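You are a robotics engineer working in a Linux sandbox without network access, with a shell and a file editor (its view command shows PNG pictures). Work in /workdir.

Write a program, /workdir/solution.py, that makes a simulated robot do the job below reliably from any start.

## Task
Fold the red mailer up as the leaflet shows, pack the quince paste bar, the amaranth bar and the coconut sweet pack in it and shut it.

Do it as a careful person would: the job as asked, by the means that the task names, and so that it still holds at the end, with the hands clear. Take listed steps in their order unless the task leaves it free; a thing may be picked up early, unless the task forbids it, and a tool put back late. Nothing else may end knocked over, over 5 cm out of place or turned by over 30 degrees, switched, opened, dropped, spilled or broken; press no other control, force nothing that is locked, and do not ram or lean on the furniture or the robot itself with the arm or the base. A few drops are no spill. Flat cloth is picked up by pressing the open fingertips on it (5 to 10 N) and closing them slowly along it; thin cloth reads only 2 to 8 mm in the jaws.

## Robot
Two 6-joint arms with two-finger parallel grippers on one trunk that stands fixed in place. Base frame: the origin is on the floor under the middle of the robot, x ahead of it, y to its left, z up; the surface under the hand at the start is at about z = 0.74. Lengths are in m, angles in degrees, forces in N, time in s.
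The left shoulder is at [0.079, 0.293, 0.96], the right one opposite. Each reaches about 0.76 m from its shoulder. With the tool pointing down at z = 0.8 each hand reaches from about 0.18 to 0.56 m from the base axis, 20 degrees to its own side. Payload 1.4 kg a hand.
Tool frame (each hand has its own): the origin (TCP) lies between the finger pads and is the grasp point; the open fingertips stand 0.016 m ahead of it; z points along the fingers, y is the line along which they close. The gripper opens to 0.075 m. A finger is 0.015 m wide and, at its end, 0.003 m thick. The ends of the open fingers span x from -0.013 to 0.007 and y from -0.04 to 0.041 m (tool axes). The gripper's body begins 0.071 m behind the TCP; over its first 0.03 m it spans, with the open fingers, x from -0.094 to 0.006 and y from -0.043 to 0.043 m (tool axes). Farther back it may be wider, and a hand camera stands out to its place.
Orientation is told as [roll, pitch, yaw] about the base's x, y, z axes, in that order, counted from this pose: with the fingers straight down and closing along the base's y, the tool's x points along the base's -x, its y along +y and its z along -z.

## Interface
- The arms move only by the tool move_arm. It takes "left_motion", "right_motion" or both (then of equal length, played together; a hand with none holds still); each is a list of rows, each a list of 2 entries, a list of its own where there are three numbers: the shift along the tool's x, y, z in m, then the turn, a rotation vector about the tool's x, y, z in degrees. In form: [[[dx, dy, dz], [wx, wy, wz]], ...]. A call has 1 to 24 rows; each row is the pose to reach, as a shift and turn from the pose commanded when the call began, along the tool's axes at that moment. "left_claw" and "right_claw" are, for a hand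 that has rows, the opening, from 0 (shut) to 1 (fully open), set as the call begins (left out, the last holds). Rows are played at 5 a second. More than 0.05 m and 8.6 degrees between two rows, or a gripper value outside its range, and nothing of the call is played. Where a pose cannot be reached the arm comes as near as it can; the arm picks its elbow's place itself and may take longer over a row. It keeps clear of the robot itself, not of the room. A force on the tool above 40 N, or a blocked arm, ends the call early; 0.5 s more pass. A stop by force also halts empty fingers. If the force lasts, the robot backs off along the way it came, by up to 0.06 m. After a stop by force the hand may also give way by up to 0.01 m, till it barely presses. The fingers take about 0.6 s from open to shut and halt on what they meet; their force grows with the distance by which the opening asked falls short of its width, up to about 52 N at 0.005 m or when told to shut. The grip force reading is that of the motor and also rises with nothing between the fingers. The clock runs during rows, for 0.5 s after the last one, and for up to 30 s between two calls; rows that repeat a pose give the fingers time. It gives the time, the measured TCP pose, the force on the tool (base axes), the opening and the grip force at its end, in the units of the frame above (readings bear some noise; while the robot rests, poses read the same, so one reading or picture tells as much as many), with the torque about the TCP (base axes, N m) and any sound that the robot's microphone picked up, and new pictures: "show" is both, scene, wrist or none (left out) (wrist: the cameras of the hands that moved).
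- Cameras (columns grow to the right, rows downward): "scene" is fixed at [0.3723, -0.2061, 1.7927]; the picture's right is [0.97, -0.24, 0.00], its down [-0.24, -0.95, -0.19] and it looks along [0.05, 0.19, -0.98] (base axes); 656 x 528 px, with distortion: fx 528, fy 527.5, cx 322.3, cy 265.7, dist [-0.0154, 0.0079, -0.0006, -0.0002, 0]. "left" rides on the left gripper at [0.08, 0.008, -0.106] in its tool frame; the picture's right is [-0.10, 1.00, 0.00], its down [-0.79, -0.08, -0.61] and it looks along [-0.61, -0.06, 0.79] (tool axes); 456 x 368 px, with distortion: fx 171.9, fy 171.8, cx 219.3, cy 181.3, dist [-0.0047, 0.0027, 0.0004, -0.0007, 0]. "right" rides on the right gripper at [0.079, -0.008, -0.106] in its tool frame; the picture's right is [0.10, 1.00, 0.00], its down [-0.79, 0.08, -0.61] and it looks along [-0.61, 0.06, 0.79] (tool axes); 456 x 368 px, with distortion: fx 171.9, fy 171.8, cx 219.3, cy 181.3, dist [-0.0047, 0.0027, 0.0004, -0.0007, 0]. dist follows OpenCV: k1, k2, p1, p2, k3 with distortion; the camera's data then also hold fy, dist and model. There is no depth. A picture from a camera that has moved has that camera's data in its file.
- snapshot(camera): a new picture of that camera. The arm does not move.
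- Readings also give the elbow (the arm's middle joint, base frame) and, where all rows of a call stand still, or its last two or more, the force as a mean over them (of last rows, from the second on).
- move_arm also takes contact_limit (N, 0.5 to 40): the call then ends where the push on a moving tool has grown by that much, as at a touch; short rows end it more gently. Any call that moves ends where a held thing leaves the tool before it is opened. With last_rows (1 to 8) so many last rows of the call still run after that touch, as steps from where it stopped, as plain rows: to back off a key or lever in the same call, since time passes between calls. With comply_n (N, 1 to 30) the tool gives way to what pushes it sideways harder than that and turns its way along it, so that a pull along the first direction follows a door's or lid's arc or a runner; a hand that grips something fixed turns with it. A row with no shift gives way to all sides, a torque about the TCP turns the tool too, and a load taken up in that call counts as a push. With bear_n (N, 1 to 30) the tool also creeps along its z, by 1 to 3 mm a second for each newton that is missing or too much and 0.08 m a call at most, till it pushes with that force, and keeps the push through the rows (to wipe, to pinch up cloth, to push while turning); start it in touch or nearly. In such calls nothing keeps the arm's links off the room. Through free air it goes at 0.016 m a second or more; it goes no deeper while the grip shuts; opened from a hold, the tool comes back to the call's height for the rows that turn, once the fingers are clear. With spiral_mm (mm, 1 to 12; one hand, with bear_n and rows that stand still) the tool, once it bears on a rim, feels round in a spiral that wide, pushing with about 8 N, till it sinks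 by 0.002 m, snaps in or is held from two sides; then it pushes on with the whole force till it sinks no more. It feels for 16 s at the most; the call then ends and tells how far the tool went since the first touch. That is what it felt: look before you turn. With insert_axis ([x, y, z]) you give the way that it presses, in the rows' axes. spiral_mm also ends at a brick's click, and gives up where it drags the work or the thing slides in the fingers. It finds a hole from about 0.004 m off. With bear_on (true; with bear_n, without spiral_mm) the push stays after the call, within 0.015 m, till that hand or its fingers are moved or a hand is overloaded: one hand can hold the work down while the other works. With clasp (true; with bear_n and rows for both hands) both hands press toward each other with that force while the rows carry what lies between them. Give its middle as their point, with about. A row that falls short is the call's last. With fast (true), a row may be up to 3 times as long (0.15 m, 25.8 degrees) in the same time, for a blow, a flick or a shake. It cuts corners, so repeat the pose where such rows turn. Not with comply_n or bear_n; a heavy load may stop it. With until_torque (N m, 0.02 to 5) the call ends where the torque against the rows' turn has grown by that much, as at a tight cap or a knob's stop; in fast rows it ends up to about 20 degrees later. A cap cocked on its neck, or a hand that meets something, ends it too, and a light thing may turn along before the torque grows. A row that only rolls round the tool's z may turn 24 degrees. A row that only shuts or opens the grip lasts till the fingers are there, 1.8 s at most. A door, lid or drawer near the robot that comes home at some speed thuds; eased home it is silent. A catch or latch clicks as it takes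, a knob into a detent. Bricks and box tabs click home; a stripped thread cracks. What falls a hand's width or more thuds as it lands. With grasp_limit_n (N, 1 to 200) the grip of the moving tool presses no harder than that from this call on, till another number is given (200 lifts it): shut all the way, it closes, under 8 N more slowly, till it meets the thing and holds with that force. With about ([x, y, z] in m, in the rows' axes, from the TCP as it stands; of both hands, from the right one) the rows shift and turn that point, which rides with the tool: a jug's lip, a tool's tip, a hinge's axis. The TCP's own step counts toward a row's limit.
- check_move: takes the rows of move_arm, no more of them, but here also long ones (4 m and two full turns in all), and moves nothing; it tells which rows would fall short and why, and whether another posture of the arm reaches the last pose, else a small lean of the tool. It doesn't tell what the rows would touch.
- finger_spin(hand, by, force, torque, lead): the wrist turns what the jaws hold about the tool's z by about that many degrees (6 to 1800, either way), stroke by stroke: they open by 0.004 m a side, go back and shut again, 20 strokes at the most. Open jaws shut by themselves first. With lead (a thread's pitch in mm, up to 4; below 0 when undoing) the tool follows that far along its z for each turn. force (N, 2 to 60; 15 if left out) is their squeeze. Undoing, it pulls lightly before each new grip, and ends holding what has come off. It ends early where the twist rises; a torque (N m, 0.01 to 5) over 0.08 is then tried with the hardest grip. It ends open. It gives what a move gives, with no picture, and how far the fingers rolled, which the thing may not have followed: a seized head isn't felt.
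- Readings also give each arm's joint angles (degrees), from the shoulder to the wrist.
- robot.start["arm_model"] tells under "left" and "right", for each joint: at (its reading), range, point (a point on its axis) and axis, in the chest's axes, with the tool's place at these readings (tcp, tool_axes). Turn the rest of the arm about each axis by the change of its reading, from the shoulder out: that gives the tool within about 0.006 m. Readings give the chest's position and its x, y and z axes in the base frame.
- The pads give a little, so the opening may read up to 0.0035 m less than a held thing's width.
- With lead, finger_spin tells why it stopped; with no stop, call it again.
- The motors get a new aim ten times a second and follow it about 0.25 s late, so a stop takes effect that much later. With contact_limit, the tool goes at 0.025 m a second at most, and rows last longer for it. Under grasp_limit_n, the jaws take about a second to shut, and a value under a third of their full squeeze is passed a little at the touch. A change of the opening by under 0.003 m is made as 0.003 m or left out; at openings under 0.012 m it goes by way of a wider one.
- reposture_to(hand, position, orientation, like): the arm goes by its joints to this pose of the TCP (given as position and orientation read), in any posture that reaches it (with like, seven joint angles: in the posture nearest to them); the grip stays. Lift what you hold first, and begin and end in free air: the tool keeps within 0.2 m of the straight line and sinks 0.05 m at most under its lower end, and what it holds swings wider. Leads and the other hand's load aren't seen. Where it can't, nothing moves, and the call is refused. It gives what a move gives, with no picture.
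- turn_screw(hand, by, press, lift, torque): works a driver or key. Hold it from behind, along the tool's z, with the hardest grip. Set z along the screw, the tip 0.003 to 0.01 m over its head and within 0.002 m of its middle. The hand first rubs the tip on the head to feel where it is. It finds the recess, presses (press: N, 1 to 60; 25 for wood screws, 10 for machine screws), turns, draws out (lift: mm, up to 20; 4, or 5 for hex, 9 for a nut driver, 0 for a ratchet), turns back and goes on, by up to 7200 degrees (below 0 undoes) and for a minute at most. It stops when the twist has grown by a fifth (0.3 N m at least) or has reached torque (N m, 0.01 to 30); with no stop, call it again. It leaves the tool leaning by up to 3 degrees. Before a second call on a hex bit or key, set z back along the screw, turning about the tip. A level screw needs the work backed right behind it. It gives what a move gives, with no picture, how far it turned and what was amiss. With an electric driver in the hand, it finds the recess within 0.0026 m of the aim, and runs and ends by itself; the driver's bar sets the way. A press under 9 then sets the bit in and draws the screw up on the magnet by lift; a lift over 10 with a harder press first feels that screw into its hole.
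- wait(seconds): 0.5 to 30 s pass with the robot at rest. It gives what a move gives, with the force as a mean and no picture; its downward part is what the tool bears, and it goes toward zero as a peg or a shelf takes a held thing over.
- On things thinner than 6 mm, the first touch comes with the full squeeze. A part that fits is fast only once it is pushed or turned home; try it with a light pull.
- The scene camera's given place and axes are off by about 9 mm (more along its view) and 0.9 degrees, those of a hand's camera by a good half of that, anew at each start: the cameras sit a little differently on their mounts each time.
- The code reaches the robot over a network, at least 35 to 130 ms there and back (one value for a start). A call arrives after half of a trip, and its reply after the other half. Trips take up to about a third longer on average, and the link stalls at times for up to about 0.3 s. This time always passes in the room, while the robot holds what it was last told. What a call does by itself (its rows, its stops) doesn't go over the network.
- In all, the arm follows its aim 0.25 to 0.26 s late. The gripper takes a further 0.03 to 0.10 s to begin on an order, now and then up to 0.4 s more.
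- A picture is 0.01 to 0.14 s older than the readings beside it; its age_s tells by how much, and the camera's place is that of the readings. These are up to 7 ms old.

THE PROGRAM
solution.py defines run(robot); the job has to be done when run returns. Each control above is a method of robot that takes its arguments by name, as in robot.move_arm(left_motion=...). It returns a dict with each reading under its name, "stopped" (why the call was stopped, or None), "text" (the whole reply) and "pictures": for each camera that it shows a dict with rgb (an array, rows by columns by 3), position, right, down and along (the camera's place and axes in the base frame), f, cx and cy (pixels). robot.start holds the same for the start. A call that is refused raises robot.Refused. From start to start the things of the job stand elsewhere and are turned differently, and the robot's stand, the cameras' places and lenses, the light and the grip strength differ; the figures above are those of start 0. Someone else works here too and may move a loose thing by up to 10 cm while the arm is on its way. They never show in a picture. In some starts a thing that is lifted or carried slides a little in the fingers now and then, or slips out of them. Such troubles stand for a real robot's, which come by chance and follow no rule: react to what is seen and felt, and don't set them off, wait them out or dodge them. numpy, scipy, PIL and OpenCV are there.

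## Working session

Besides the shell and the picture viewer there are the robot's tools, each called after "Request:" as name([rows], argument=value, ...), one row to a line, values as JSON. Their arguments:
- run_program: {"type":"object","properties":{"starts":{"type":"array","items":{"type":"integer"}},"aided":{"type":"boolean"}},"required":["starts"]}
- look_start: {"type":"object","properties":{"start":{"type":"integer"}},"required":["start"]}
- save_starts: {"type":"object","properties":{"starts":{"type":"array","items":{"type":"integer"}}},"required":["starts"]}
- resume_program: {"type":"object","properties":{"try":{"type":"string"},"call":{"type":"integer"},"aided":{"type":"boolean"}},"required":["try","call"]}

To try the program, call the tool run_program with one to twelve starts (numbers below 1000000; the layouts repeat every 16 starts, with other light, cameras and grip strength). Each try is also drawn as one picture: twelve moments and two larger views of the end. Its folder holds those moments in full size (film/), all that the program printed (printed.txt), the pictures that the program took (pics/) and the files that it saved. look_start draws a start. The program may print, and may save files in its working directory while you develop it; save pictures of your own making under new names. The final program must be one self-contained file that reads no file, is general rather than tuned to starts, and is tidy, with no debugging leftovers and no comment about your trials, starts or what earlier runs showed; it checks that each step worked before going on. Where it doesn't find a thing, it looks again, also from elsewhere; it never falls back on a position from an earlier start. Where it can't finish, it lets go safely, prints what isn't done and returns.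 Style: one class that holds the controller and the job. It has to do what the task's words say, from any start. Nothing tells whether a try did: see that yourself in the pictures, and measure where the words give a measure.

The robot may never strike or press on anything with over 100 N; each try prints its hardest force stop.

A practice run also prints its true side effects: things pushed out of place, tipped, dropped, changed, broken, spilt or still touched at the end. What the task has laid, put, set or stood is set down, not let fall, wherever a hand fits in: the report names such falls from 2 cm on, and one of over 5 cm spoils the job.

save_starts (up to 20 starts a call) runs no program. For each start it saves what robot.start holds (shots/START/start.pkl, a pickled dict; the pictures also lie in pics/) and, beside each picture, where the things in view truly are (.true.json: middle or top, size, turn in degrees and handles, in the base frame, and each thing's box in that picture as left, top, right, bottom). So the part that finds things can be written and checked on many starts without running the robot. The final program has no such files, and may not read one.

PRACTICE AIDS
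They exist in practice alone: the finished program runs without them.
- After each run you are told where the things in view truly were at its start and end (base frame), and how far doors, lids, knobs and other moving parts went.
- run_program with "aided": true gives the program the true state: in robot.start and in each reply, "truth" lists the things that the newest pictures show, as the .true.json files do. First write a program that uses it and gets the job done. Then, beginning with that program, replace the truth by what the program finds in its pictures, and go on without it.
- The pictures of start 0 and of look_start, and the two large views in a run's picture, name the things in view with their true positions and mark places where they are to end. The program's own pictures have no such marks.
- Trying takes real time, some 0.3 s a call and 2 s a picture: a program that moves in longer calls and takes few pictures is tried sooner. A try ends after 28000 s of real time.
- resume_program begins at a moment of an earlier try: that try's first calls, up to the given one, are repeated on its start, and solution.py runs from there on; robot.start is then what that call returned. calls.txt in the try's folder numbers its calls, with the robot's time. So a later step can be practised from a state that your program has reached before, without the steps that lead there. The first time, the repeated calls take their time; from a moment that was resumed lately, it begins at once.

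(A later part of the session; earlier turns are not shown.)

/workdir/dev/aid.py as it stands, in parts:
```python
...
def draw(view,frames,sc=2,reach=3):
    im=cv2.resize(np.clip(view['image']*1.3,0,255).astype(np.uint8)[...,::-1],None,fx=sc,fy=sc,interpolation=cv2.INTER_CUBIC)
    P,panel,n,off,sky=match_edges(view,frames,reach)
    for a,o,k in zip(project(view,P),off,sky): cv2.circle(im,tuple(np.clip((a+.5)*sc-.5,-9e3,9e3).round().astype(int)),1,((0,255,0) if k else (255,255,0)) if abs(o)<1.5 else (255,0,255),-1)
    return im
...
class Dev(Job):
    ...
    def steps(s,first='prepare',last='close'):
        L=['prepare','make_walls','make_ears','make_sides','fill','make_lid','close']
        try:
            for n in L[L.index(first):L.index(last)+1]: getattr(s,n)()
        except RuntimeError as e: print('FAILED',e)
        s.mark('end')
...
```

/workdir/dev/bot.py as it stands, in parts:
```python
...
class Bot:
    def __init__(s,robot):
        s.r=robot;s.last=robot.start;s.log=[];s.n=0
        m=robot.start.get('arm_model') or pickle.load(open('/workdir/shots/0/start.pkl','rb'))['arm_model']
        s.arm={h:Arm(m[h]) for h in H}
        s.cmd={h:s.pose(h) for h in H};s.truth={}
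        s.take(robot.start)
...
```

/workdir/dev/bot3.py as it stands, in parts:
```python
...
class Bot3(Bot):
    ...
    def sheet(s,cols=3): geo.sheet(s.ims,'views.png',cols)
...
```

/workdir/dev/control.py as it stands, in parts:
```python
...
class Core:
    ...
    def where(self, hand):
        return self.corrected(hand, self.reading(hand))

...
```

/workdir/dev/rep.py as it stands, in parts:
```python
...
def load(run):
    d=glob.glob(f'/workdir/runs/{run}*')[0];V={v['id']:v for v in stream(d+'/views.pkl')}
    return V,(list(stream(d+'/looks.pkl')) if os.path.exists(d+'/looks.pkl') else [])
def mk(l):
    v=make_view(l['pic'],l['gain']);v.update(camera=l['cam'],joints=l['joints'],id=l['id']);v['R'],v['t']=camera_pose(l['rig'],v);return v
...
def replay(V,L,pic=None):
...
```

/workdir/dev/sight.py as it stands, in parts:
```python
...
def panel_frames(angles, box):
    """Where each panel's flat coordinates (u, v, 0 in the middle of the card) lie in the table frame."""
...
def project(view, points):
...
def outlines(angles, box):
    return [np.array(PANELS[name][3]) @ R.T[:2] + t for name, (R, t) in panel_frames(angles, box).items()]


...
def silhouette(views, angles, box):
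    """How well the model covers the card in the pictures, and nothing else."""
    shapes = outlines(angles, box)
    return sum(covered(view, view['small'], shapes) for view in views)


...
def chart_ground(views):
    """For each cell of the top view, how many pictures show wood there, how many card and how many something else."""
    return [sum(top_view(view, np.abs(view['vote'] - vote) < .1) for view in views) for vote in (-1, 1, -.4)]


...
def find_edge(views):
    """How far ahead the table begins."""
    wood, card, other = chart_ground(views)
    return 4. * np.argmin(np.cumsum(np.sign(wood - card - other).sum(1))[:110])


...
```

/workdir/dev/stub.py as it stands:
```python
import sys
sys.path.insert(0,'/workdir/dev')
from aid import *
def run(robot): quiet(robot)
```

View /tmp/v.png

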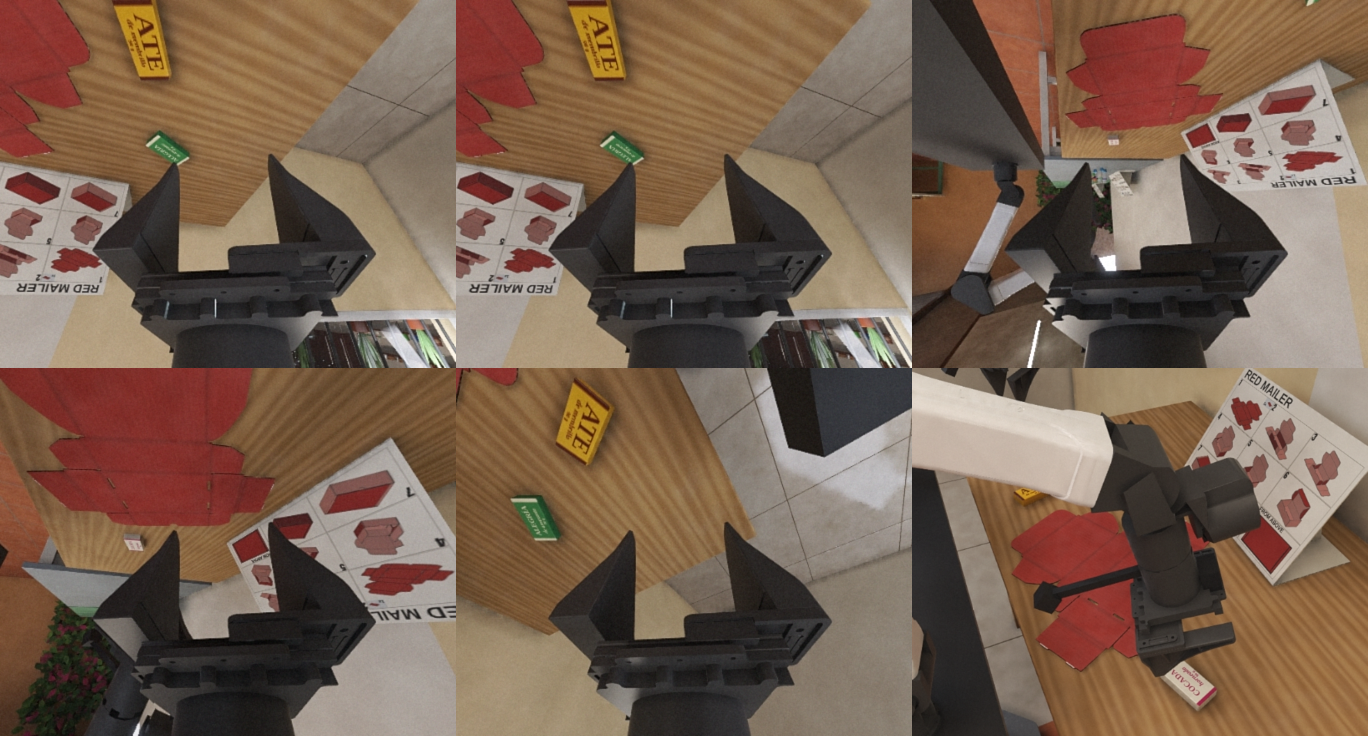

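```bash
cd /workdir; cat > solution.py <<'E'
import sys
sys.path.insert(0,'/workdir/dev')
from aid import *
def run(robot):
  b=Dev(robot);b.steps('prepare','prepare');print(b.edge,b.gains)
E
cat dev/swstat.py dev/swdata.py dev/swshow.py
```

```text
from swdata import *
runs=sys.argv[1].split(',') if len(sys.argv)>1 else RUNS
for run in runs:
    V,LL=load(run);g=LL[0]['gauge'] if LL else np.zeros(3);out=[]
    for i,l in V.items():
        p=np.array(l['pic']['position'])*1000-[0,0,740]
        single=l['cam']!='scene' and i-1 not in V and i+1 not in V
        aside=l['cam']=='right' and i-2 in V and np.linalg.norm(p-(260,-330,290))<30
        if not(single or aside): continue
        views=[mk(V[j]) for j in ((i,) if single else (i-2,i-1,i))]
        names=[n for n in SWEETS if l['sweets'][n] and l['sweets'][n]['centre'][2]<.7505]
        if single: names=[min(names,key=lambda n:np.linalg.norm(np.array(l['sweets'][n]['centre'][:2])*1000-forward(l['cam'],l['joints'])[0][:2]))]
        o=''
        for n in names:
            t=l['sweets'][n];c=np.array(t['centre'][:2])*1000
            area=(CELL_X>170)&(CELL_X<760)
            if single: area&=np.hypot(CELL_X-c[0],CELL_Y-c[1])<130
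            e=find_sweet(views,n,area)
            if e is None: o+=f' {n[0]}:NONE{c.round()}';continue
            d=np.array(e)-[*c,t['yaw']+90]-g;d[2]=wrap(2*d[2])/2
            o+=f" {n[0]}:{np.hypot(*d[:2]):.0f}/{d[2]:.0f}"+(f"@{c.round()}" if np.hypot(*d[:2])>8 else '')
        out.append(f"{'C' if single else 'A'}{i}"+o)
    print(run,' | '.join(out))
"""collects views with sweets for offline checks"""
from rep import *
RUNS='069,071_start10,071_start2,071_start7,074_start4,074_start5,074_start6,074_start8'.split(',')
def corners(t,gauge):
    c=np.array(t['centre'])*1000-[0,0,740]+[*gauge[:2],0];h=t['size'][2]*1000
    return np.array([(x,y,z) for x in(-42.5,42.5) for y in(-22,22) for z in(-h/2,h/2)])@rot('z',t['yaw']+90+gauge[2]).T+c
if __name__=='__main__':
    name=SWEETS[int(sys.argv[1])];ims=[]
    for run in RUNS:
        V,LL=load(run);g=LL[0]['gauge'];got=[]
        for i,l in V.items():
            t=l['sweets'][name]
            if t is None or not l['rig'].any(): continue
            v=mk(l);C=corners(t,g);px=project(v,C);H,W=v['vote'].shape
            if ((C-v['t'])@v['R'][:,2]).min()<20 or px.min()<0 or px[:,0].max()>W or px[:,1].max()>H: continue
            got.append((np.ptp(px,axis=0).max(),i,v,px,t['centre'][2]>.7505))
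        for cam in CAMERAS:
            G=sorted([x for x in got if x[2]['camera']==cam and not x[4]],key=lambda x:-x[0])
            for s,i,v,px,_ in G[:1]+G[len(G)//2:][:1]*(cam!='scene'):
                c=px.mean(0);r=s*.75;M=np.array([[160/2/r,0,80-c[0]*80/r],[0,80/r,80-c[1]*80/r]])
                im=cv2.warpAffine(np.clip(v['image'],0,255).astype(np.uint8)[...,::-1].copy(),M,(160,160),flags=cv2.INTER_CUBIC)
                cv2.putText(im,f"{run[-2:]} {cam[0]}{i}",(2,12),0,.4,(255,255,255),1);ims.append(im)
    geo.sheet(ims,'/tmp/v.png',8)
from swdata import *
ims=[]
for a in sys.argv[1:]:
    run,i,k=a.split(':');V,LL=load(run);l=V[int(i)];n=SWEETS['qac'.index(k)];v=mk(l);t=l['sweets'][n];c=np.array(t['centre'][:2])*1000;g=LL[0]['gauge'] if LL else np.zeros(3)
    e=find_sweet([v],n,np.hypot(CELL_X-c[0],CELL_Y-c[1])<130)
    im=cv2.resize(np.clip(v['image'],0,255).astype(np.uint8)[...,::-1],None,fx=2,fy=2,interpolation=cv2.INTER_CUBIC)
    vo=cv2.cvtColor(cv2.resize(np.uint8(127+127*sweet_votes(n,v,False)[1]),None,fx=2,fy=2),cv2.COLOR_GRAY2BGR)
    for C,col in ((corners(t,g),(0,255,0)),)+(((SWEET_CORNERS@rot('z',e[2]).T+(*e[:2],0),(255,0,255)),) if e is not None else ()):
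        for I in (im,vo): cv2.polylines(I,[cv2.convexHull(np.int32((project(v,C)+.5)*2))],True,col,1)
    m=np.int32(project(v,corners(t,g)).mean(0)*2)
    for I in (im,vo): ims.append(np.pad(I,((160,160),(160,160),(0,0)))[max(0,m[1]):max(0,m[1])+320,max(0,m[0]):max(0,m[0])+320])
geo.sheet(ims,'/tmp/v.png',4)
```

Request:
run_program(starts=[1], aided=true)

```text
start 1: the program ran to its end; ended at 30 s after 36 calls; force stops 0; side effects: none; picture: runs/087_start1/film.png
truly, at the start (base frame, m): red mailer middle [0.465, -0.091, 0.741], turned 28.0 degrees; quince paste bar middle [0.363, 0.269, 0.75], turned -73.0 degrees; red mailer inside top [0.464, -0.088, 0.743], turned 28.0 degrees; amaranth bar middle [0.551, 0.308, 0.749], turned 145.0 degrees; coconut sweet pack middle [0.444, -0.336, 0.749], turned 18.0 degrees; red mailer tuck flap middle [0.346, 0.136, 0.741], turned to -0.0 degrees (shut 90.0, open 0.0); red mailer left outer wall middle [0.352, -0.151, 0.741], turned to -0.0 degrees (shut 90.0, open 0.0); red mailer left wall top middle [0.324, -0.166, 0.741], turned to 0.0 degrees (shut 90.0, open 0.0); red mailer left inner wall middle [0.296, -0.18, 0.741], turned to 0.0 degrees (shut 90.0, open 0.0); red mailer left front ear middle [0.399, -0.224, 0.741], turned to -0.0 degrees (shut 90.0, open 0.0); red mailer lid middle [0.384, 0.063, 0.741], turned to -0.0 degrees (shut 90.0, open 0.0); red mailer left lid wing middle [0.288, 0.014, 0.741], turned to 0.0 degrees (shut 90.0, open 0.0); red mailer left back ear middle [0.318, -0.071, 0.741], turned to 0.0 degrees (shut 90.0, open 0.0); red mailer back wall middle [0.424, -0.013, 0.741], turned to -0.0 degrees (shut 90.0, open 0.0); red mailer front wall middle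 [0.506, -0.169, 0.741], turned to 0.0 degrees (shut 90.0, open 0.0); red mailer right lid wing middle [0.48, 0.115, 0.741], turned to 0.0 degrees (shut 90.0, open 0.0)
truly, at the end (base frame, m): red mailer middle [0.465, -0.091, 0.741], turned 28.0 degrees; quince paste bar middle [0.363, 0.269, 0.75], turned -73.0 degrees; amaranth bar middle [0.551, 0.308, 0.749], turned 145.0 degrees; coconut sweet pack middle [0.444, -0.336, 0.749], turned 18.0 degrees; red mailer left front ear middle [0.399, -0.224, 0.741], turned to -0.0 degrees (shut 90.0, open 0.0); red mailer left inner wall middle [0.296, -0.18, 0.741], turned to 0.0 degrees (shut 90.0, open 0.0); red mailer left wall top middle [0.324, -0.166, 0.741], turned to 0.0 degrees (shut 90.0, open 0.0); red mailer left outer wall middle [0.352, -0.151, 0.741], turned to -0.0 degrees (shut 90.0, open 0.0); red mailer tuck flap middle [0.346, 0.136, 0.741], turned to -0.0 degrees (shut 90.0, open 0.0); red mailer front wall middle [0.506, -0.169, 0.741], turned to 0.0 degrees (shut 90.0, open 0.0); red mailer left back ear middle [0.318, -0.071, 0.741], turned to 0.0 degrees (shut 90.0, open 0.0); red mailer right lid wing middle [0.48, 0.115, 0.741], turned to 0.0 degrees (shut 90.0, open 0.0); red mailer lid middle [0.384, 0.063, 0.741], turned to -0.0 degrees (shut 90.0, open 0.0); red mailer left lid wing middle [0.288, 0.014, 0.741], turned to 0.0 degrees (shut 90.0, open 0.0); red mailer back wall middle [0.424, -0.013, 0.741], turned to -0.0 degrees (shut 90.0, open 0.0)
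truly, parts that move: red mailer tuck flap turns from 90 (shut) to 0 (open) degrees: -0 at the start, -0 to -0 on the way, -0 at the end; red mailer left outer wall turns from 90 (shut) to 0 (open) degrees: -0 at the start, -0 to -0 on the way, -0 at the end; red mailer left wall top turns from 90 (shut) to 0 (open) degrees: 0 at the start, 0 to 0 on the way, 0 at the end; red mailer left inner wall turns from 90 (shut) to 0 (open) degrees: 0 at the start, 0 to 0 on the way, 0 at the end; red mailer left front ear turns from 90 (shut) to 0 (open) degrees: -0 at the start, -0 to -0 on the way, -0 at the end; red mailer lid turns from 90 (shut) to 0 (open) degrees: -0 at the start, -0 to -0 on the way, -0 at the end; red mailer left lid wing turns from 90 (shut) to 0 (open) degrees: 0 at the start, 0 to 0 on the way, 0 at the end; red mailer left back ear turns from 90 (shut) to 0 (open) degrees: 0 at the start, 0 to 0 on the way, 0 at the end
adjust True 11 / 11 worst [4.4 5.2] touch [] gauge [ 2.4 -1.2  0. ] 3s
FAILED the quince paste bar was not found
== end @33 t=30
436.0 {'scene': array([1.1, 1. , 1. ], dtype=float32), 'left': array([1.1, 1.1, 1. ], dtype=float32), 'right': array([1.2, 1.1, 1. ], dtype=float32)}
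```

```bash
cd /workdir/dev; cat rep.py | head -14; cat > edget.py <<'E'
from rep import *
ims=[]
for run in sys.argv[1:]:
    V,LL=load(run);ids=sorted(V)[:11];rig=next(l['rig'] for l in V.values() if l['rig'].any())
    views=[mk(dict(V[i],rig=rig)) for i in ids]
    wood,card,other=chart_ground(views);s=np.sign(wood-card-other)
    im=np.uint8(np.stack([other,wood,card],-1)/(wood+card+other+1e-3)[...,None]*255)[::-1,::-1].copy();e=find_edge(views)
    cv2.line(im,(0,224-int(e/4)),(349,224-int(e/4)),(255,255,255));cv2.putText(im,f'{run} {e}',(2,12),0,.4,(255,255,255));ims.append(im)
geo.sheet(ims,'/tmp/v.png',4)
E
python edget.py 087 071_start10 071_start2 071_start7 074_start4 074_start5 074_start6 074_start8
```

```text
"""offline replay of looks"""
from aid import *
import sys
def load(run):
    d=glob.glob(f'/workdir/runs/{run}*')[0];V={v['id']:v for v in stream(d+'/views.pkl')}
    return V,(list(stream(d+'/looks.pkl')) if os.path.exists(d+'/looks.pkl') else [])
def mk(l):
    v=make_view(l['pic'],l['gain']);v.update(camera=l['cam'],joints=l['joints'],id=l['id']);v['R'],v['t']=camera_pose(l['rig'],v);return v
class R_(Job):
    def __init__(s): pass
def replay(V,L,pic=None):
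    b=R_();b.bend=dict(L['bend']);b.box=L['box'];b.locked=L.get('locked',set());
    if 'locked' not in L:
        for h in HANDS:
```

View /tmp/v.png

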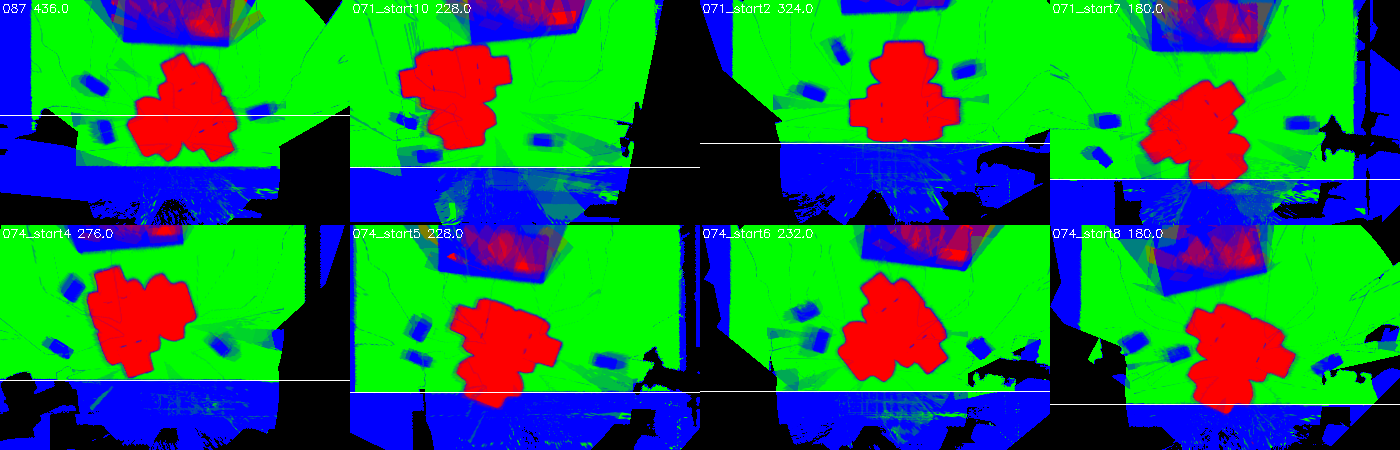

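```bash
cd /workdir; python - <<'E'
s=open('dev/sight.py').read()
a="    return 4. * np.argmin(np.cumsum(np.sign(wood - card - other).sum(1))[:110])"
assert a in s
s=s.replace(a,"    table = np.where(card > wood + other, -.1, np.sign(wood - card - other))\n    return 4. * np.argmin(np.cumsum(table.sum(1))[:100])")
open('dev/sight.py','w').write(s)
E
ls shots | tr '\n' ' '; cd dev; python - <<'E'
from rep import *
for run in '087 071_start10 071_start2 071_start7 074_start4 074_start5 074_start6 074_start8'.split():
    V,LL=load(run);ids=sorted(V)[:11];rig=next(l['rig'] for l in V.values() if l['rig'].any())
    print(find_edge([mk(dict(V[i],rig=rig)) for i in ids]),end=' ')
ims=[]
S=sorted(int(x) for x in os.listdir('/workdir/shots'))
for n in sorted(S,key=lambda n:(n%16,n)):
    f=glob.glob(f'/workdir/shots/{n}/pics/*scene.png')[0];im=cv2.resize(cv2.imread(f),(176,142),interpolation=cv2.INTER_AREA);cv2.putText(im,str(n),(2,14),0,.5,(0,255,255),2);ims.append(im)
geo.sheet(ims,'/tmp/v.png',8)
E
```

```text
0 1 10 11 12 13 14 15 2 3 4 5 6 7 8 9 232.0 228.0 324.0 180.0 276.0 228.0 232.0 180.0 
```

View /tmp/v.png

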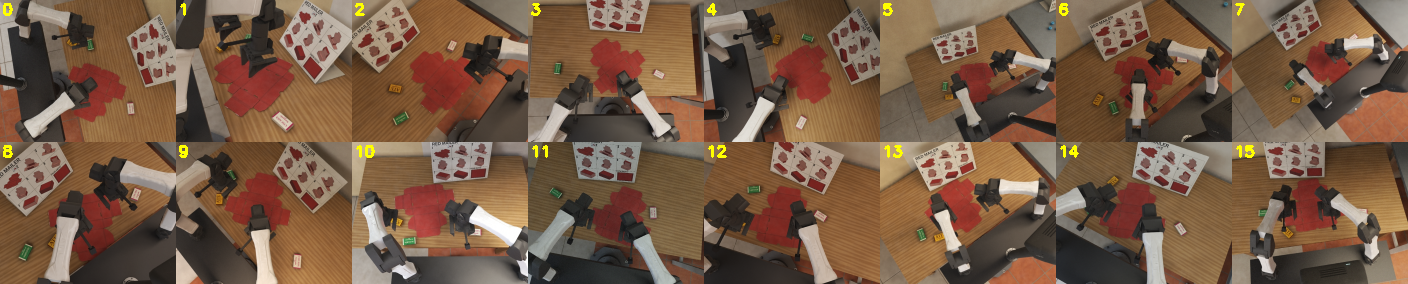

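```bash
cd /workdir; cp dev/stub.py solution.py
```

```text
(no output)
```

Request:
run_program(starts=[1,3,9,11], aided=true)

```text
start 1: the program ran to its end; ended at 273 s after 176 calls; force stops 0; side effects: none; picture: runs/088_start1/film.png
truly, at the start (base frame, m): red mailer middle [0.465, -0.091, 0.741], turned 28.0 degrees; quince paste bar middle [0.363, 0.269, 0.75], turned -73.0 degrees; red mailer inside top [0.464, -0.088, 0.743], turned 28.0 degrees; amaranth bar middle [0.551, 0.308, 0.749], turned 145.0 degrees; coconut sweet pack middle [0.444, -0.336, 0.749], turned 18.0 degrees; red mailer tuck flap middle [0.346, 0.136, 0.741], turned to -0.0 degrees (shut 90.0, open 0.0); red mailer left outer wall middle [0.352, -0.151, 0.741], turned to -0.0 degrees (shut 90.0, open 0.0); red mailer left wall top middle [0.324, -0.166, 0.741], turned to 0.0 degrees (shut 90.0, open 0.0); red mailer left inner wall middle [0.296, -0.18, 0.741], turned to 0.0 degrees (shut 90.0, open 0.0); red mailer left front ear middle [0.399, -0.224, 0.741], turned to -0.0 degrees (shut 90.0, open 0.0); red mailer lid middle [0.384, 0.063, 0.741], turned to -0.0 degrees (shut 90.0, open 0.0); red mailer left lid wing middle [0.288, 0.014, 0.741], turned to 0.0 degrees (shut 90.0, open 0.0); red mailer left back ear middle [0.318, -0.071, 0.741], turned to 0.0 degrees (shut 90.0, open 0.0); red mailer back wall middle [0.424, -0.013, 0.741], turned to -0.0 degrees (shut 90.0, open 0.0); red mailer front wall middle [0.506, -0.169, 0.741], turned to 0.0 degrees (shut 90.0, open 0.0); red mailer right lid wing middle [0.48, 0.115, 0.741], turned to 0.0 degrees (shut 90.0, open 0.0)
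truly, at the end (base frame, m): red mailer middle [0.391, -0.049, 0.741], turned 4.0 degrees; quince paste bar middle [0.511, 0.443, 0.75], turned -89.0 degrees; amaranth bar middle [0.416, 0.381, 0.749], turned 91.0 degrees; coconut sweet pack middle [0.413, -0.379, 0.749], turned 90.0 degrees; red mailer left front ear middle [0.274, -0.121, 0.769], turned to -1.1 degrees (shut 90.0, open 0.0); red mailer tuck flap middle [0.386, 0.021, 0.938], turned to 8.0 degrees (shut 90.0, open 0.0); red mailer front wall middle [0.395, -0.112, 0.77], turned to 81.8 degrees (shut 90.0, open 0.0); red mailer left lid wing middle [0.279, 0.005, 0.857], turned to 0.2 degrees (shut 90.0, open 0.0); red mailer lid middle [0.387, 0.012, 0.856], turned to -14.3 degrees (shut 90.0, open 0.0); red mailer left outer wall middle [0.264, -0.058, 0.742], turned to 0.0 degrees (shut 90.0, open 0.0); red mailer left wall top middle [0.231, -0.06, 0.742], turned to -0.1 degrees (shut 90.0, open 0.0); red mailer left back ear middle [0.273, 0.018, 0.771], turned to -44.9 degrees (shut 90.0, open 0.0); red mailer left inner wall middle [0.2, -0.062, 0.741], turned to -0.0 degrees (shut 90.0, open 0.0); red mailer right lid wing middle [0.495, 0.019, 0.857], turned to 0.2 degrees (shut 90.0, open 0.0); red mailer back wall middle [0.387, 0.007, 0.771], turned to 95.7 degrees (shut 90.0, open 0.0); red mailer right front ear middle [0.516, -0.105, 0.769], turned to -1.1 degrees (shut 90.0, open 0.0)
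truly, parts that move: red mailer tuck flap turns from 90 (shut) to 0 (open) degrees: -0 at the start, -0 to 12.6 on the way, 8 at the end; red mailer left outer wall turns from 90 (shut) to 0 (open) degrees: -0 at the start, -0 to 0.1 on the way, 0 at the end; red mailer left wall top turns from 90 (shut) to 0 (open) degrees: 0 at the start, -0.1 to 0 on the way, -0.1 at the end; red mailer left inner wall turns from 90 (shut) to 0 (open) degrees: 0 at the start, 0 to 0 on the way, -0 at the end; red mailer left front ear turns from 90 (shut) to 0 (open) degrees: -0 at the start, -7.6 to -0 on the way, -1.1 at the end; red mailer lid turns from 90 (shut) to 0 (open) degrees: -0 at the start, -32 to 13.5 on the way, -14.3 at the end; red mailer left lid wing turns from 90 (shut) to 0 (open) degrees: 0 at the start, 0 to 0.2 on the way, 0.2 at the end; red mailer left back ear turns from 90 (shut) to 0 (open) degrees: 0 at the start, -78.8 to 0.1 on the way, -44.9 at the end
retries {}
Stopped: could not raise the front wall. Not done: raise the walls; fold the ears in; lock the sides; pack the sweets; fold t
L=-14 T=8 li=-0 lw=0 ri=-0 rw=0 |-0,0,0 r-0,0,0 qui 153,483,10 y87 t0 | ama 54,428,9 y87 t0 | coc -0,-330,8 y86 t0 |

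start 3: the program ran to its end; ended at 575 s after 378 calls; force stops 0; side effects: none; picture: runs/088_start3/film.png
truly, at the start (base frame, m): red mailer middle [0.475, -0.072, 0.741], turned -54.0 degrees; quince paste bar middle [0.386, 0.192, 0.75], turned -78.0 degrees; red mailer inside top [0.479, -0.069, 0.743], turned -54.0 degrees; amaranth bar middle [0.504, 0.41, 0.749], turned -97.0 degrees; coconut sweet pack middle [0.448, -0.377, 0.749], turned -29.0 degrees; red mailer left front ear middle [0.334, -0.026, 0.741], turned to -0.0 degrees (shut 90.0, open 0.0); red mailer front wall middle [0.405, -0.124, 0.741], turned to 0.0 degrees (shut 90.0, open 0.0); red mailer left outer wall middle [0.4, 0.031, 0.741], turned to -0.0 degrees (shut 90.0, open 0.0); red mailer left wall top middle [0.381, 0.057, 0.741], turned to 0.0 degrees (shut 90.0, open 0.0); red mailer right front ear middle [0.478, -0.221, 0.741], turned to -0.0 degrees (shut 90.0, open 0.0); red mailer left inner wall middle [0.362, 0.082, 0.741], turned to 0.0 degrees (shut 90.0, open 0.0); red mailer right outer wall middle [0.551, -0.174, 0.741], turned to -0.0 degrees (shut 90.0, open 0.0); red mailer left back ear middle [0.473, 0.077, 0.741], turned to 0.0 degrees (shut 90.0, open 0.0); red mailer back wall middle [0.546, -0.019, 0.741], turned to -0.0 degrees (shut 90.0, open 0.0); red mailer right wall top middle [0.57, -0.2, 0.741], turned to 0.0 degrees (shut 90.0, open 0.0); red mailer right inner wall middle [0.589, -0.226, 0.741], turned to 0.0 degrees (shut 90.0, open 0.0)
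truly, at the end (base frame, m): red mailer left wall top middle [0.359, 0.091, 0.8], turned to 83.3 degrees (shut 90.0, open 0.0); red mailer right wall top middle [0.398, -0.096, 0.8], turned to 81.3 degrees (shut 90.0, open 0.0); red mailer left outer wall middle [0.358, 0.094, 0.771], turned to 89.6 degrees (shut 90.0, open 0.0); red mailer left inner wall middle [0.359, 0.087, 0.772], turned to 95.9 degrees (shut 90.0, open 0.0); red mailer right outer wall middle [0.398, -0.099, 0.771], turned to 89.6 degrees (shut 90.0, open 0.0); red mailer right inner wall middle [0.397, -0.092, 0.772], turned to 97.9 degrees (shut 90.0, open 0.0); red mailer front wall middle [0.32, -0.015, 0.77], turned to 89.5 degrees (shut 90.0, open 0.0); red mailer lid middle [0.379, -0.002, 0.797], turned to 91.5 degrees (shut 90.0, open 0.0); red mailer back wall middle [0.436, 0.01, 0.771], turned to 90.8 degrees (shut 90.0, open 0.0)
truly, parts that move: red mailer left front ear turns from 90 (shut) to 0 (open) degrees: -0 at the start, -12.4 to 139.3 on the way, 89.5 at the end; red mailer front wall turns from 90 (shut) to 0 (open) degrees: 0 at the start, 0 to 140.7 on the way, 89.5 at the end; red mailer left outer wall turns from 90 (shut) to 0 (open) degrees: -0 at the start, -0.5 to 90.4 on the way, 89.6 at the end; red mailer left wall top turns from 90 (shut) to 0 (open) degrees: 0 at the start, -0.1 to 99.2 on the way, 83.3 at the end; red mailer right front ear turns from 90 (shut) to 0 (open) degrees: -0 at the start, -12.4 to 133.9 on the way, 89.5 at the end; red mailer left inner wall turns from 90 (shut) to 0 (open) degrees: 0 at the start, 0 to 108.3 on the way, 95.9 at the end; red mailer right outer wall turns from 90 (shut) to 0 (open) degrees: -0 at the start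, -0 to 90.5 on the way, 89.6 at the end; red mailer left back ear turns from 90 (shut) to 0 (open) degrees: 0 at the start, -78.9 to 134.9 on the way, 89.5 at the end
retries {'set the box straight': 2}
   ># 358 stopped in row 4 (right hand): the held thing left the tool; the commanded pose is now the measured one
The mailer is folded, packed and shut.
L=92 T=88 li=96 lw=91 ri=98 rw=90 |-0,0,-0 r-0,-0,0 qui 55,1,13 y0 t0 | ama -55,0,12 y-1 t0 | coc 1,2,12 y0 t0 |

start 9: the program ran to its end; ended at 586 s after 384 calls; force stops 1, the hardest at 40 N; side effects: none; picture: runs/088_start9/film.png
truly, at the start (base frame, m): red mailer middle [0.428, 0.205, 0.741], turned -58.0 degrees; quince paste bar middle [0.291, 0.439, 0.75], turned -42.0 degrees; red mailer inside top [0.431, 0.207, 0.743], turned -58.0 degrees; amaranth bar middle [0.466, 0.524, 0.749], turned 162.0 degrees; coconut sweet pack middle [0.379, -0.205, 0.749], turned 129.0 degrees; red mailer left inner wall middle [0.326, 0.367, 0.741], turned to 0.0 degrees (shut 90.0, open 0.0); red mailer left wall top middle [0.343, 0.34, 0.741], turned to 0.0 degrees (shut 90.0, open 0.0); red mailer left outer wall middle [0.36, 0.313, 0.741], turned to -0.0 degrees (shut 90.0, open 0.0); red mailer left front ear middle [0.29, 0.262, 0.741], turned to -0.0 degrees (shut 90.0, open 0.0); red mailer left back ear middle [0.437, 0.353, 0.741], turned to 0.0 degrees (shut 90.0, open 0.0); red mailer front wall middle [0.353, 0.158, 0.741], turned to 0.0 degrees (shut 90.0, open 0.0); red mailer right front ear middle [0.418, 0.056, 0.741], turned to -0.0 degrees (shut 90.0, open 0.0); red mailer left lid wing middle [0.519, 0.39, 0.741], turned to 0.0 degrees (shut 90.0, open 0.0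); red mailer back wall middle [0.502, 0.251, 0.741], turned to -0.0 degrees (shut 90.0, open 0.0); red mailer right outer wall middle [0.495, 0.096, 0.741], turned to -0.0 degrees (shut 90.0, open 0.0); red mailer right wall top middle [0.512, 0.069, 0.741], turned to 0.0 degrees (shut 90.0, open 0.0)
truly, at the end (base frame, m): red mailer left wall top middle [0.359, 0.092, 0.8], turned to 81.3 degrees (shut 90.0, open 0.0); red mailer right wall top middle [0.393, -0.096, 0.8], turned to 80.3 degrees (shut 90.0, open 0.0); red mailer left outer wall middle [0.359, 0.095, 0.771], turned to 89.6 degrees (shut 90.0, open 0.0); red mailer left inner wall middle [0.36, 0.088, 0.772], turned to 97.9 degrees (shut 90.0, open 0.0); red mailer left lid wing middle [0.361, 0.083, 0.776], turned to 90.6 degrees (shut 90.0, open 0.0); red mailer right outer wall middle [0.393, -0.099, 0.771], turned to 89.6 degrees (shut 90.0, open 0.0); red mailer right lid wing middle [0.391, -0.087, 0.776], turned to 90.9 degrees (shut 90.0, open 0.0); red mailer right inner wall middle [0.392, -0.092, 0.772], turned to 98.9 degrees (shut 90.0, open 0.0); red mailer front wall middle [0.317, -0.013, 0.77], turned to 89.4 degrees (shut 90.0, open 0.0); red mailer tuck flap middle [0.321, -0.012, 0.769], turned to 88.1 degrees (shut 90.0, open 0.0); red mailer lid middle [0.377, -0.002, 0.797], turned to 91.5 degrees (shut 90.0, open 0.0); red mailer back wall middle [0.434, 0.008, 0.771], turned to 90.8 degrees (shut 90.0, open 0.0)
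truly, parts that move: red mailer left inner wall turns from 90 (shut) to 0 (open) degrees: 0 at the start, -0.1 to 110.2 on the way, 97.9 at the end; red mailer left wall top turns from 90 (shut) to 0 (open) degrees: 0 at the start, 0 to 99.2 on the way, 81.3 at the end; red mailer left outer wall turns from 90 (shut) to 0 (open) degrees: -0 at the start, -0 to 90.4 on the way, 89.6 at the end; red mailer left front ear turns from 90 (shut) to 0 (open) degrees: -0 at the start, -11.5 to 135.5 on the way, 89.5 at the end; red mailer left back ear turns from 90 (shut) to 0 (open) degrees: 0 at the start, -78.9 to 131.8 on the way, 89.5 at the end; red mailer front wall turns from 90 (shut) to 0 (open) degrees: 0 at the start, 0 to 140.3 on the way, 89.4 at the end; red mailer right front ear turns from 90 (shut) to 0 (open) degrees: -0 at the start, -11.5 to 135.5 on the way, 89.5 at the end; red mailer left lid wing turns from 90 (shut) to 0 (open) degrees: 0 at the start, 0 to 172 on the way, 90.6 at the end
retries {'set the box straight': 2}
   ># 130 stopped in row 5 (right hand): the force on the tool passed its limit at 40 N (the readings are from after the stop
While trying to start the flaps: the right hand was stopped on its way.
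   ># 364 stopped in row 3 (right hand): the held thing left the tool; the commanded pose is now the measured one
The mailer is folded, packed and shut.
L=92 T=88 li=98 lw=91 ri=99 rw=91 |0,2,-0 r-0,0,0 qui 51,0,13 y1 t0 | ama -60,1,12 y-2 t0 | coc -3,5,12 y-0 t0 |

start 11: the program ran to its end; ended at 621 s after 419 calls; force stops 1, the hardest at 40 N; side effects: none; picture: runs/088_start11/film.png
truly, at the start (base frame, m): red mailer middle [0.424, -0.03, 0.741], turned -101.0 degrees; quince paste bar middle [0.432, 0.287, 0.75], turned 87.0 degrees; red mailer inside top [0.428, -0.031, 0.743], turned -101.0 degrees; amaranth bar middle [0.572, 0.465, 0.749], turned -23.0 degrees; coconut sweet pack middle [0.549, -0.253, 0.749], turned 99.0 degrees; red mailer right front ear middle [0.316, -0.132, 0.741], turned to -0.0 degrees (shut 90.0, open 0.0); red mailer left front ear middle [0.361, 0.105, 0.741], turned to -0.0 degrees (shut 90.0, open 0.0); red mailer front wall middle [0.338, -0.013, 0.741], turned to 0.0 degrees (shut 90.0, open 0.0); red mailer right outer wall middle [0.4, -0.155, 0.741], turned to -0.0 degrees (shut 90.0, open 0.0); red mailer left inner wall middle [0.46, 0.158, 0.741], turned to 0.0 degrees (shut 90.0, open 0.0); red mailer left wall top middle [0.454, 0.127, 0.741], turned to 0.0 degrees (shut 90.0, open 0.0); red mailer right wall top middle [0.394, -0.187, 0.741], turned to 0.0 degrees (shut 90.0, open 0.0); red mailer left outer wall middle [0.448, 0.095, 0.741], turned to -0.0 degrees (shut 90.0, open 0.0); red mailer right inner wall middle [0.388, -0.218, 0.741], turned to 0.0 degrees (shut 90.0, open 0.0); red mailer right back ear middle [0.486, -0.165, 0.741], turned to 0.0 degrees (shut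 90.0, open 0.0); red mailer back wall middle [0.51, -0.046, 0.741], turned to -0.0 degrees (shut 90.0, open 0.0)
truly, at the end (base frame, m): red mailer left wall top middle [0.357, 0.094, 0.8], turned to 80.9 degrees (shut 90.0, open 0.0); red mailer right wall top middle [0.398, -0.092, 0.8], turned to 81.5 degrees (shut 90.0, open 0.0); red mailer left outer wall middle [0.356, 0.098, 0.771], turned to 89.6 degrees (shut 90.0, open 0.0); red mailer left inner wall middle [0.358, 0.091, 0.772], turned to 98.3 degrees (shut 90.0, open 0.0); red mailer left lid wing middle [0.359, 0.086, 0.776], turned to 90.6 degrees (shut 90.0, open 0.0); red mailer right outer wall middle [0.399, -0.095, 0.771], turned to 89.6 degrees (shut 90.0, open 0.0); red mailer right inner wall middle [0.397, -0.088, 0.772], turned to 97.7 degrees (shut 90.0, open 0.0); red mailer front wall middle [0.32, -0.011, 0.77], turned to 89.5 degrees (shut 90.0, open 0.0); red mailer tuck flap middle [0.323, -0.011, 0.769], turned to 88.0 degrees (shut 90.0, open 0.0); red mailer lid middle [0.378, 0.002, 0.797], turned to 91.5 degrees (shut 90.0, open 0.0); red mailer back wall middle [0.435, 0.014, 0.771], turned to 90.8 degrees (shut 90.0, open 0.0)
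truly, parts that move: red mailer right front ear turns from 90 (shut) to 0 (open) degrees: -0 at the start, -11.9 to 131.7 on the way, 89.5 at the end; red mailer left front ear turns from 90 (shut) to 0 (open) degrees: -0 at the start, -11.9 to 135.1 on the way, 89.5 at the end; red mailer front wall turns from 90 (shut) to 0 (open) degrees: 0 at the start, 0 to 140.5 on the way, 89.5 at the end; red mailer right outer wall turns from 90 (shut) to 0 (open) degrees: -0 at the start, -0.2 to 90.4 on the way, 89.6 at the end; red mailer left inner wall turns from 90 (shut) to 0 (open) degrees: 0 at the start, 0 to 105.6 on the way, 98.3 at the end; red mailer left wall top turns from 90 (shut) to 0 (open) degrees: 0 at the start, 0 to 99.6 on the way, 80.9 at the end; red mailer right wall top turns from 90 (shut) to 0 (open) degrees: 0 at the start, 0 to 96.3 on the way, 81.5 at the end; red mailer left outer wall turns from 90 (shut) to 0 (open) degrees: -0 at the start, -0 to 90.4 on the way, 89.6 at the end
retries {'set the box straight': 3}
   ># 123 stopped in row 3 (left hand): the force on the tool passed its limit at 40 N (the readings are from after the stop)
   ># 255 stopped in row 2 (left hand): the held thing left the tool; the commanded pose is now the measured one
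   ># 361 stopped in row 5 (left hand): the force on the tool changed by as much as was asked; the commanded pose now lies on
   ># 399 stopped in row 3 (right hand): the held thing left the tool; the commanded pose is now the measured one
The mailer is folded, packed and shut.
L=92 T=88 li=98 lw=91 ri=98 rw=90 |0,1,0 r-0,-0,0 qui 55,4,13 y-0 t0 | ama -55,15,12 y-0 t0 | coc -2,-0,12 y1 t0 |
```

```bash
cd /workdir; grep -v "^   >" runs/088_start1/log.txt | cut -c1-170 | tail -32; sed -n 14,32p dev/rep.py; cat dev/lookstat.py
```

```text
adjust True 11 / 11 worst [4.6 5.4] touch [] gauge [ 2.4 -1.2 -0. ] 3s
ama [545. 310.  49.] err [-8.  3. -6.]
qui [359. 271.  18.] err [-7.  3.  1.]
flat [468. -92.  28.] err [0. 0. 0.]
stroke 14 14 [-54.  43.   0.] -28
flat [396. -56.   4.] err [-1.  1.  1.]
adjust True 11 / 11 worst [5.5 5.8] touch [0.5 0.5] gauge [ 2.3 -1.4  0. ] 2s
== start the flaps @88 t=110
look F=6 T=9 [393. -57.   4.] err [-0.  0.  0.] 0.94 0s
look F=18 T=9 [391. -51.   4.] err [-1.  0.  0.] 0.94 0s
== raise the back wall @111 t=146
look B=96 L=-14 lbe=-45 rbe=-45 [391. -50.   4.] err [-0.  0. -0.] 0.96 0s
== raise the front wall @128 t=185
look F=79(50) [391. -49.   4.] err [ 0.  0. -0.] 0.94 0s
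look F=82(52) [391. -49.   4.] err [ 0.  0. -0.] 0.94 0s
look F=82(50) [391. -49.   4.] err [ 0. -0. -0.] 0.96 0s
Stopped: could not raise the front wall. Not done: raise the walls; fold the ears in; lock the sides; pack the sweets; fold the wings and the tuck flap; shut the lid.
== end @176 t=272
        for h in HANDS:
            if b.bend[h+' inner']>90: b.locked|={f'{h} {n}' for n in ('outer','top','inner','front ear','back ear')}|{'front','back'}
    views=[mk(V[i]) for i in L['ids']];b.views=views;b.judge(views,L['expected']);fit=b.fit;T=V[L['ids'][-1]]
    d=np.array(figures(b.box))-figures(T['box'])-L['gauge'];d[2]=wrap(d[2])
    o=f"{L['ids'][0]} "+' '.join(f"{SHORTN[k]}={a:.0f}"+(f"({b.bend[k]:.0f})" if abs(b.bend[k]-a)>2.5 else '') for k,a in T['A'].items() if k in L['expected'] or abs(b.bend[k]-a)>5)+f" err{d.round(1)} {fit['found'][:,1].mean():.2f} {[int(f['score']-fit['score']) for f in b.fits]}"
    if 'ri' in [SHORTN[k] for k in b.locked] and T['A']['lid']<0: o+=' '+str([b.boxed(n) and np.round(b.boxed(n)).astype(int).tolist() for n in SWEETS])
    if pic is not None:
        for v in views:
            im=draw(v,panel_frames(b.bend,b.box),3);c=project(v,np.vstack(outlines(b.bend,b.box)));c=(np.median(c,0)*3).astype(int)
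            im=np.pad(im,((300,300),(320,320),(0,0)));x,y=np.clip(c,0,np.array(im.shape[1::-1])-(640,600));pic.append(im[y+40:y+560,x:x+640])
    return o,b,fit,T
if __name__=='__main__':
    for run in sys.argv[1].split(','):
        V,LL=load(run);pic=[] if len(sys.argv)>2 else None
        for L in LL:
            if pic is None or L['ids'][0] in eval(sys.argv[2]): print(replay(V,L,pic)[0])
        if pic: geo.sheet(pic,'/tmp/v.png',3)
from rep import *
import collections
S=collections.defaultdict(list);D=[]
for run in sys.argv[1].split(','):
    V,LL=load(run);prev=None
    for L in LL:
        if run=='069' and L['ids'][0] in (281,306): continue
        o,b,fit,T=replay(V,L);d=np.array(figures(b.box))-figures(T['box'])-L['gauge'];d[2]=wrap(d[2]);D.append(d)
        for k,a in T['A'].items():
            if abs(a)>3 and k not in b.locked:
                st='flat' if T['A']['back']<50 else 'open' if T['A']['lid']<20 else 'low' if T['A']['lid']<60 else 'shut'
                S[st,k.replace('left ','').replace('right ','')].append(b.bend[k]-a)
for k in sorted(S): o=np.array(S[k]);print(*k,len(o),np.percentile(o,[0,10,50,90,100]).round(0).astype(int).tolist(),end=' | ')
D=np.array(D);print('\nbox',D.mean(0),D.std(0),np.abs(D).max(0))
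```

```bash
cd /workdir/dev; python - <<'E'
from rep import *
V,LL=load('088_start1');L=LL[-3];pic=[]
o,b,fit,T=replay(V,L,pic);print(o)
views=[mk(V[i]) for i in L['ids']]
for f in b.fits: print(round(f['angles']['front']),round(f['score']),round(silhouette(views,f['angles'],f['box'])),(f['found'][:,1]-.5).sum())
for a in (30,40,50,60,70,80,90):
    A=dict(b.bend,front=a);print(a,[round(silhouette([v],A,b.box)) for v in views])
for v in views:
    im=draw(v,panel_frames(dict(b.bend,front=79),b.box),3);c=project(v,np.vstack(outlines(b.bend,b.box)));c=(np.median(c,0)*3).astype(int)
    im=np.pad(im,((300,300),(320,320),(0,0)));x,y=np.clip(c,0,np.array(im.shape[1::-1])-(640,600));pic.append(im[y+40:y+560,x:x+640])
geo.sheet([cv2.resize(p,None,fx=.75,fy=.75,interpolation=cv2.INTER_AREA) for p in pic],'/tmp/v.png',3)
E
```

```text
388 L=40(44) lw=91 rw=90(94) err[-0.4  0.6 -0.2] 0.87 [0, -2, -2]
89 4279 3395 221.0
89 4276 3398 219.5
89 4277 3395 220.5
30 [1242, 536, 555]
40 [1281, 569, 627]
50 [1341, 608, 726]
60 [1439, 658, 805]
70 [1555, 737, 822]
80 [1684, 798, 834]
90 [1702, 862, 840]
```

View /tmp/v.png

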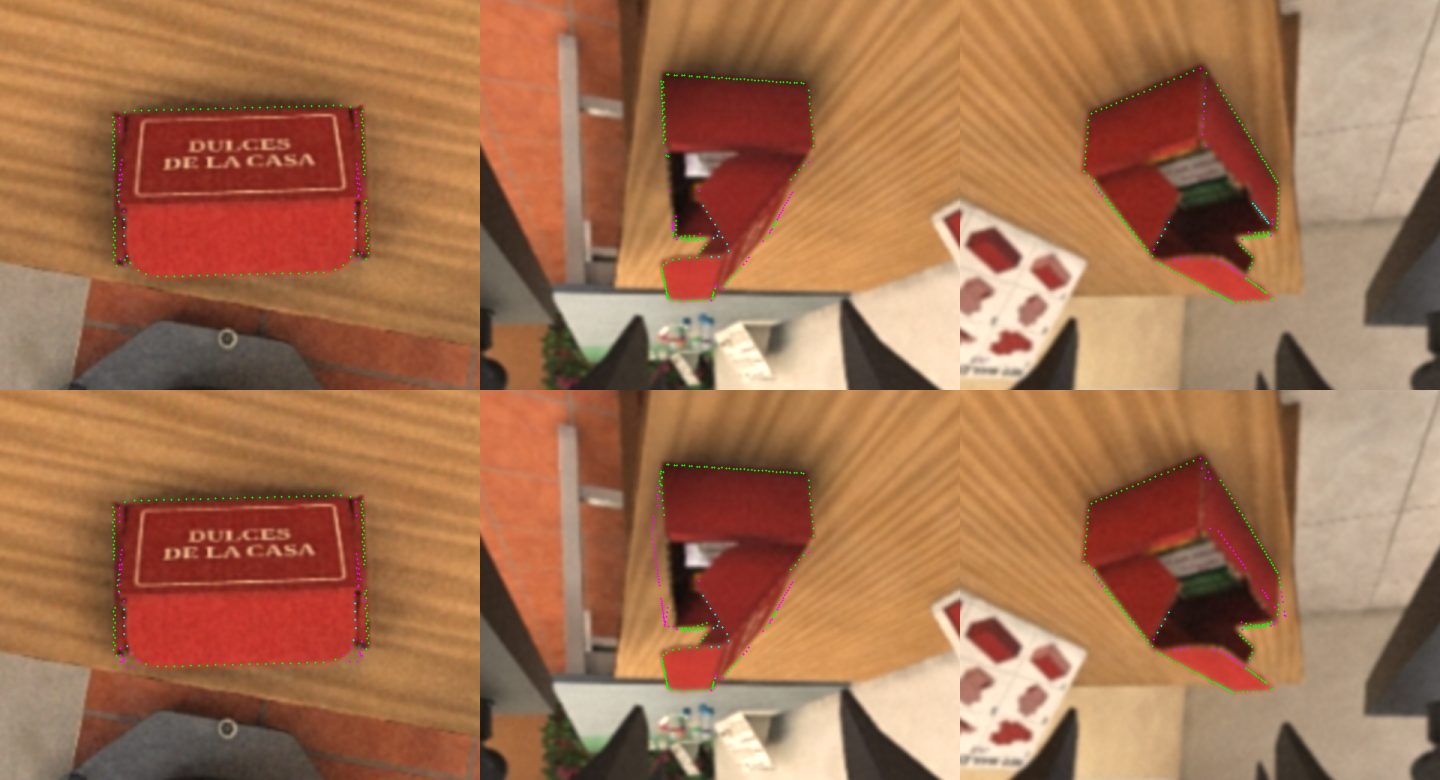

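```bash
cd /workdir/dev; sed -i "s|d=glob.glob(f'/workdir/runs/{run}\*')\[0\]|d=sorted(glob.glob(f'/workdir/runs/{run}*'),key=len)[0]|" rep.py; python - <<'E'
from rep import *
V,LL=load('088_start1');L=LL[-3];pic=[]
o,b,fit,T=replay(V,L,pic);print(o)
views=[mk(V[i]) for i in L['ids']]
for f in b.fits: print(round(f['angles']['front']),round(f['score']),round(silhouette(views,f['angles'],f['box'])),(f['found'][:,1]-.5).sum())
for a in (30,40,50,60,70,80,90):
    A=dict(b.bend,front=a);print(a,[round(silhouette([v],A,b.box)) for v in views])
for v in views:
    im=draw(v,panel_frames(dict(b.bend,front=79),b.box),3);c=project(v,np.vstack(outlines(b.bend,b.box)));c=(np.median(c,0)*3).astype(int)
    im=np.pad(im,((300,300),(320,320),(0,0)));x,y=np.clip(c,0,np.array(im.shape[1::-1])-(640,600));pic.append(im[y+40:y+560,x:x+640])
geo.sheet([cv2.resize(p,None,fx=.7,fy=.7,interpolation=cv2.INTER_AREA) for p in pic],'/tmp/v.png',3)
E
```

```text
143 F=79(50) err[ 0.   0.  -0.1] 0.94 [-189, -199, 0]
55 10771 9625 286.5
55 10761 9625 284.0
50 10961 9601 340.0
30 [2901, 2221, 3300]
40 [3291, 2221, 3627]
50 [3689, 2220, 3690]
60 [3704, 2218, 3690]
70 [3704, 2217, 3690]
80 [3704, 2218, 3690]
90 [3704, 2220, 3690]
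```

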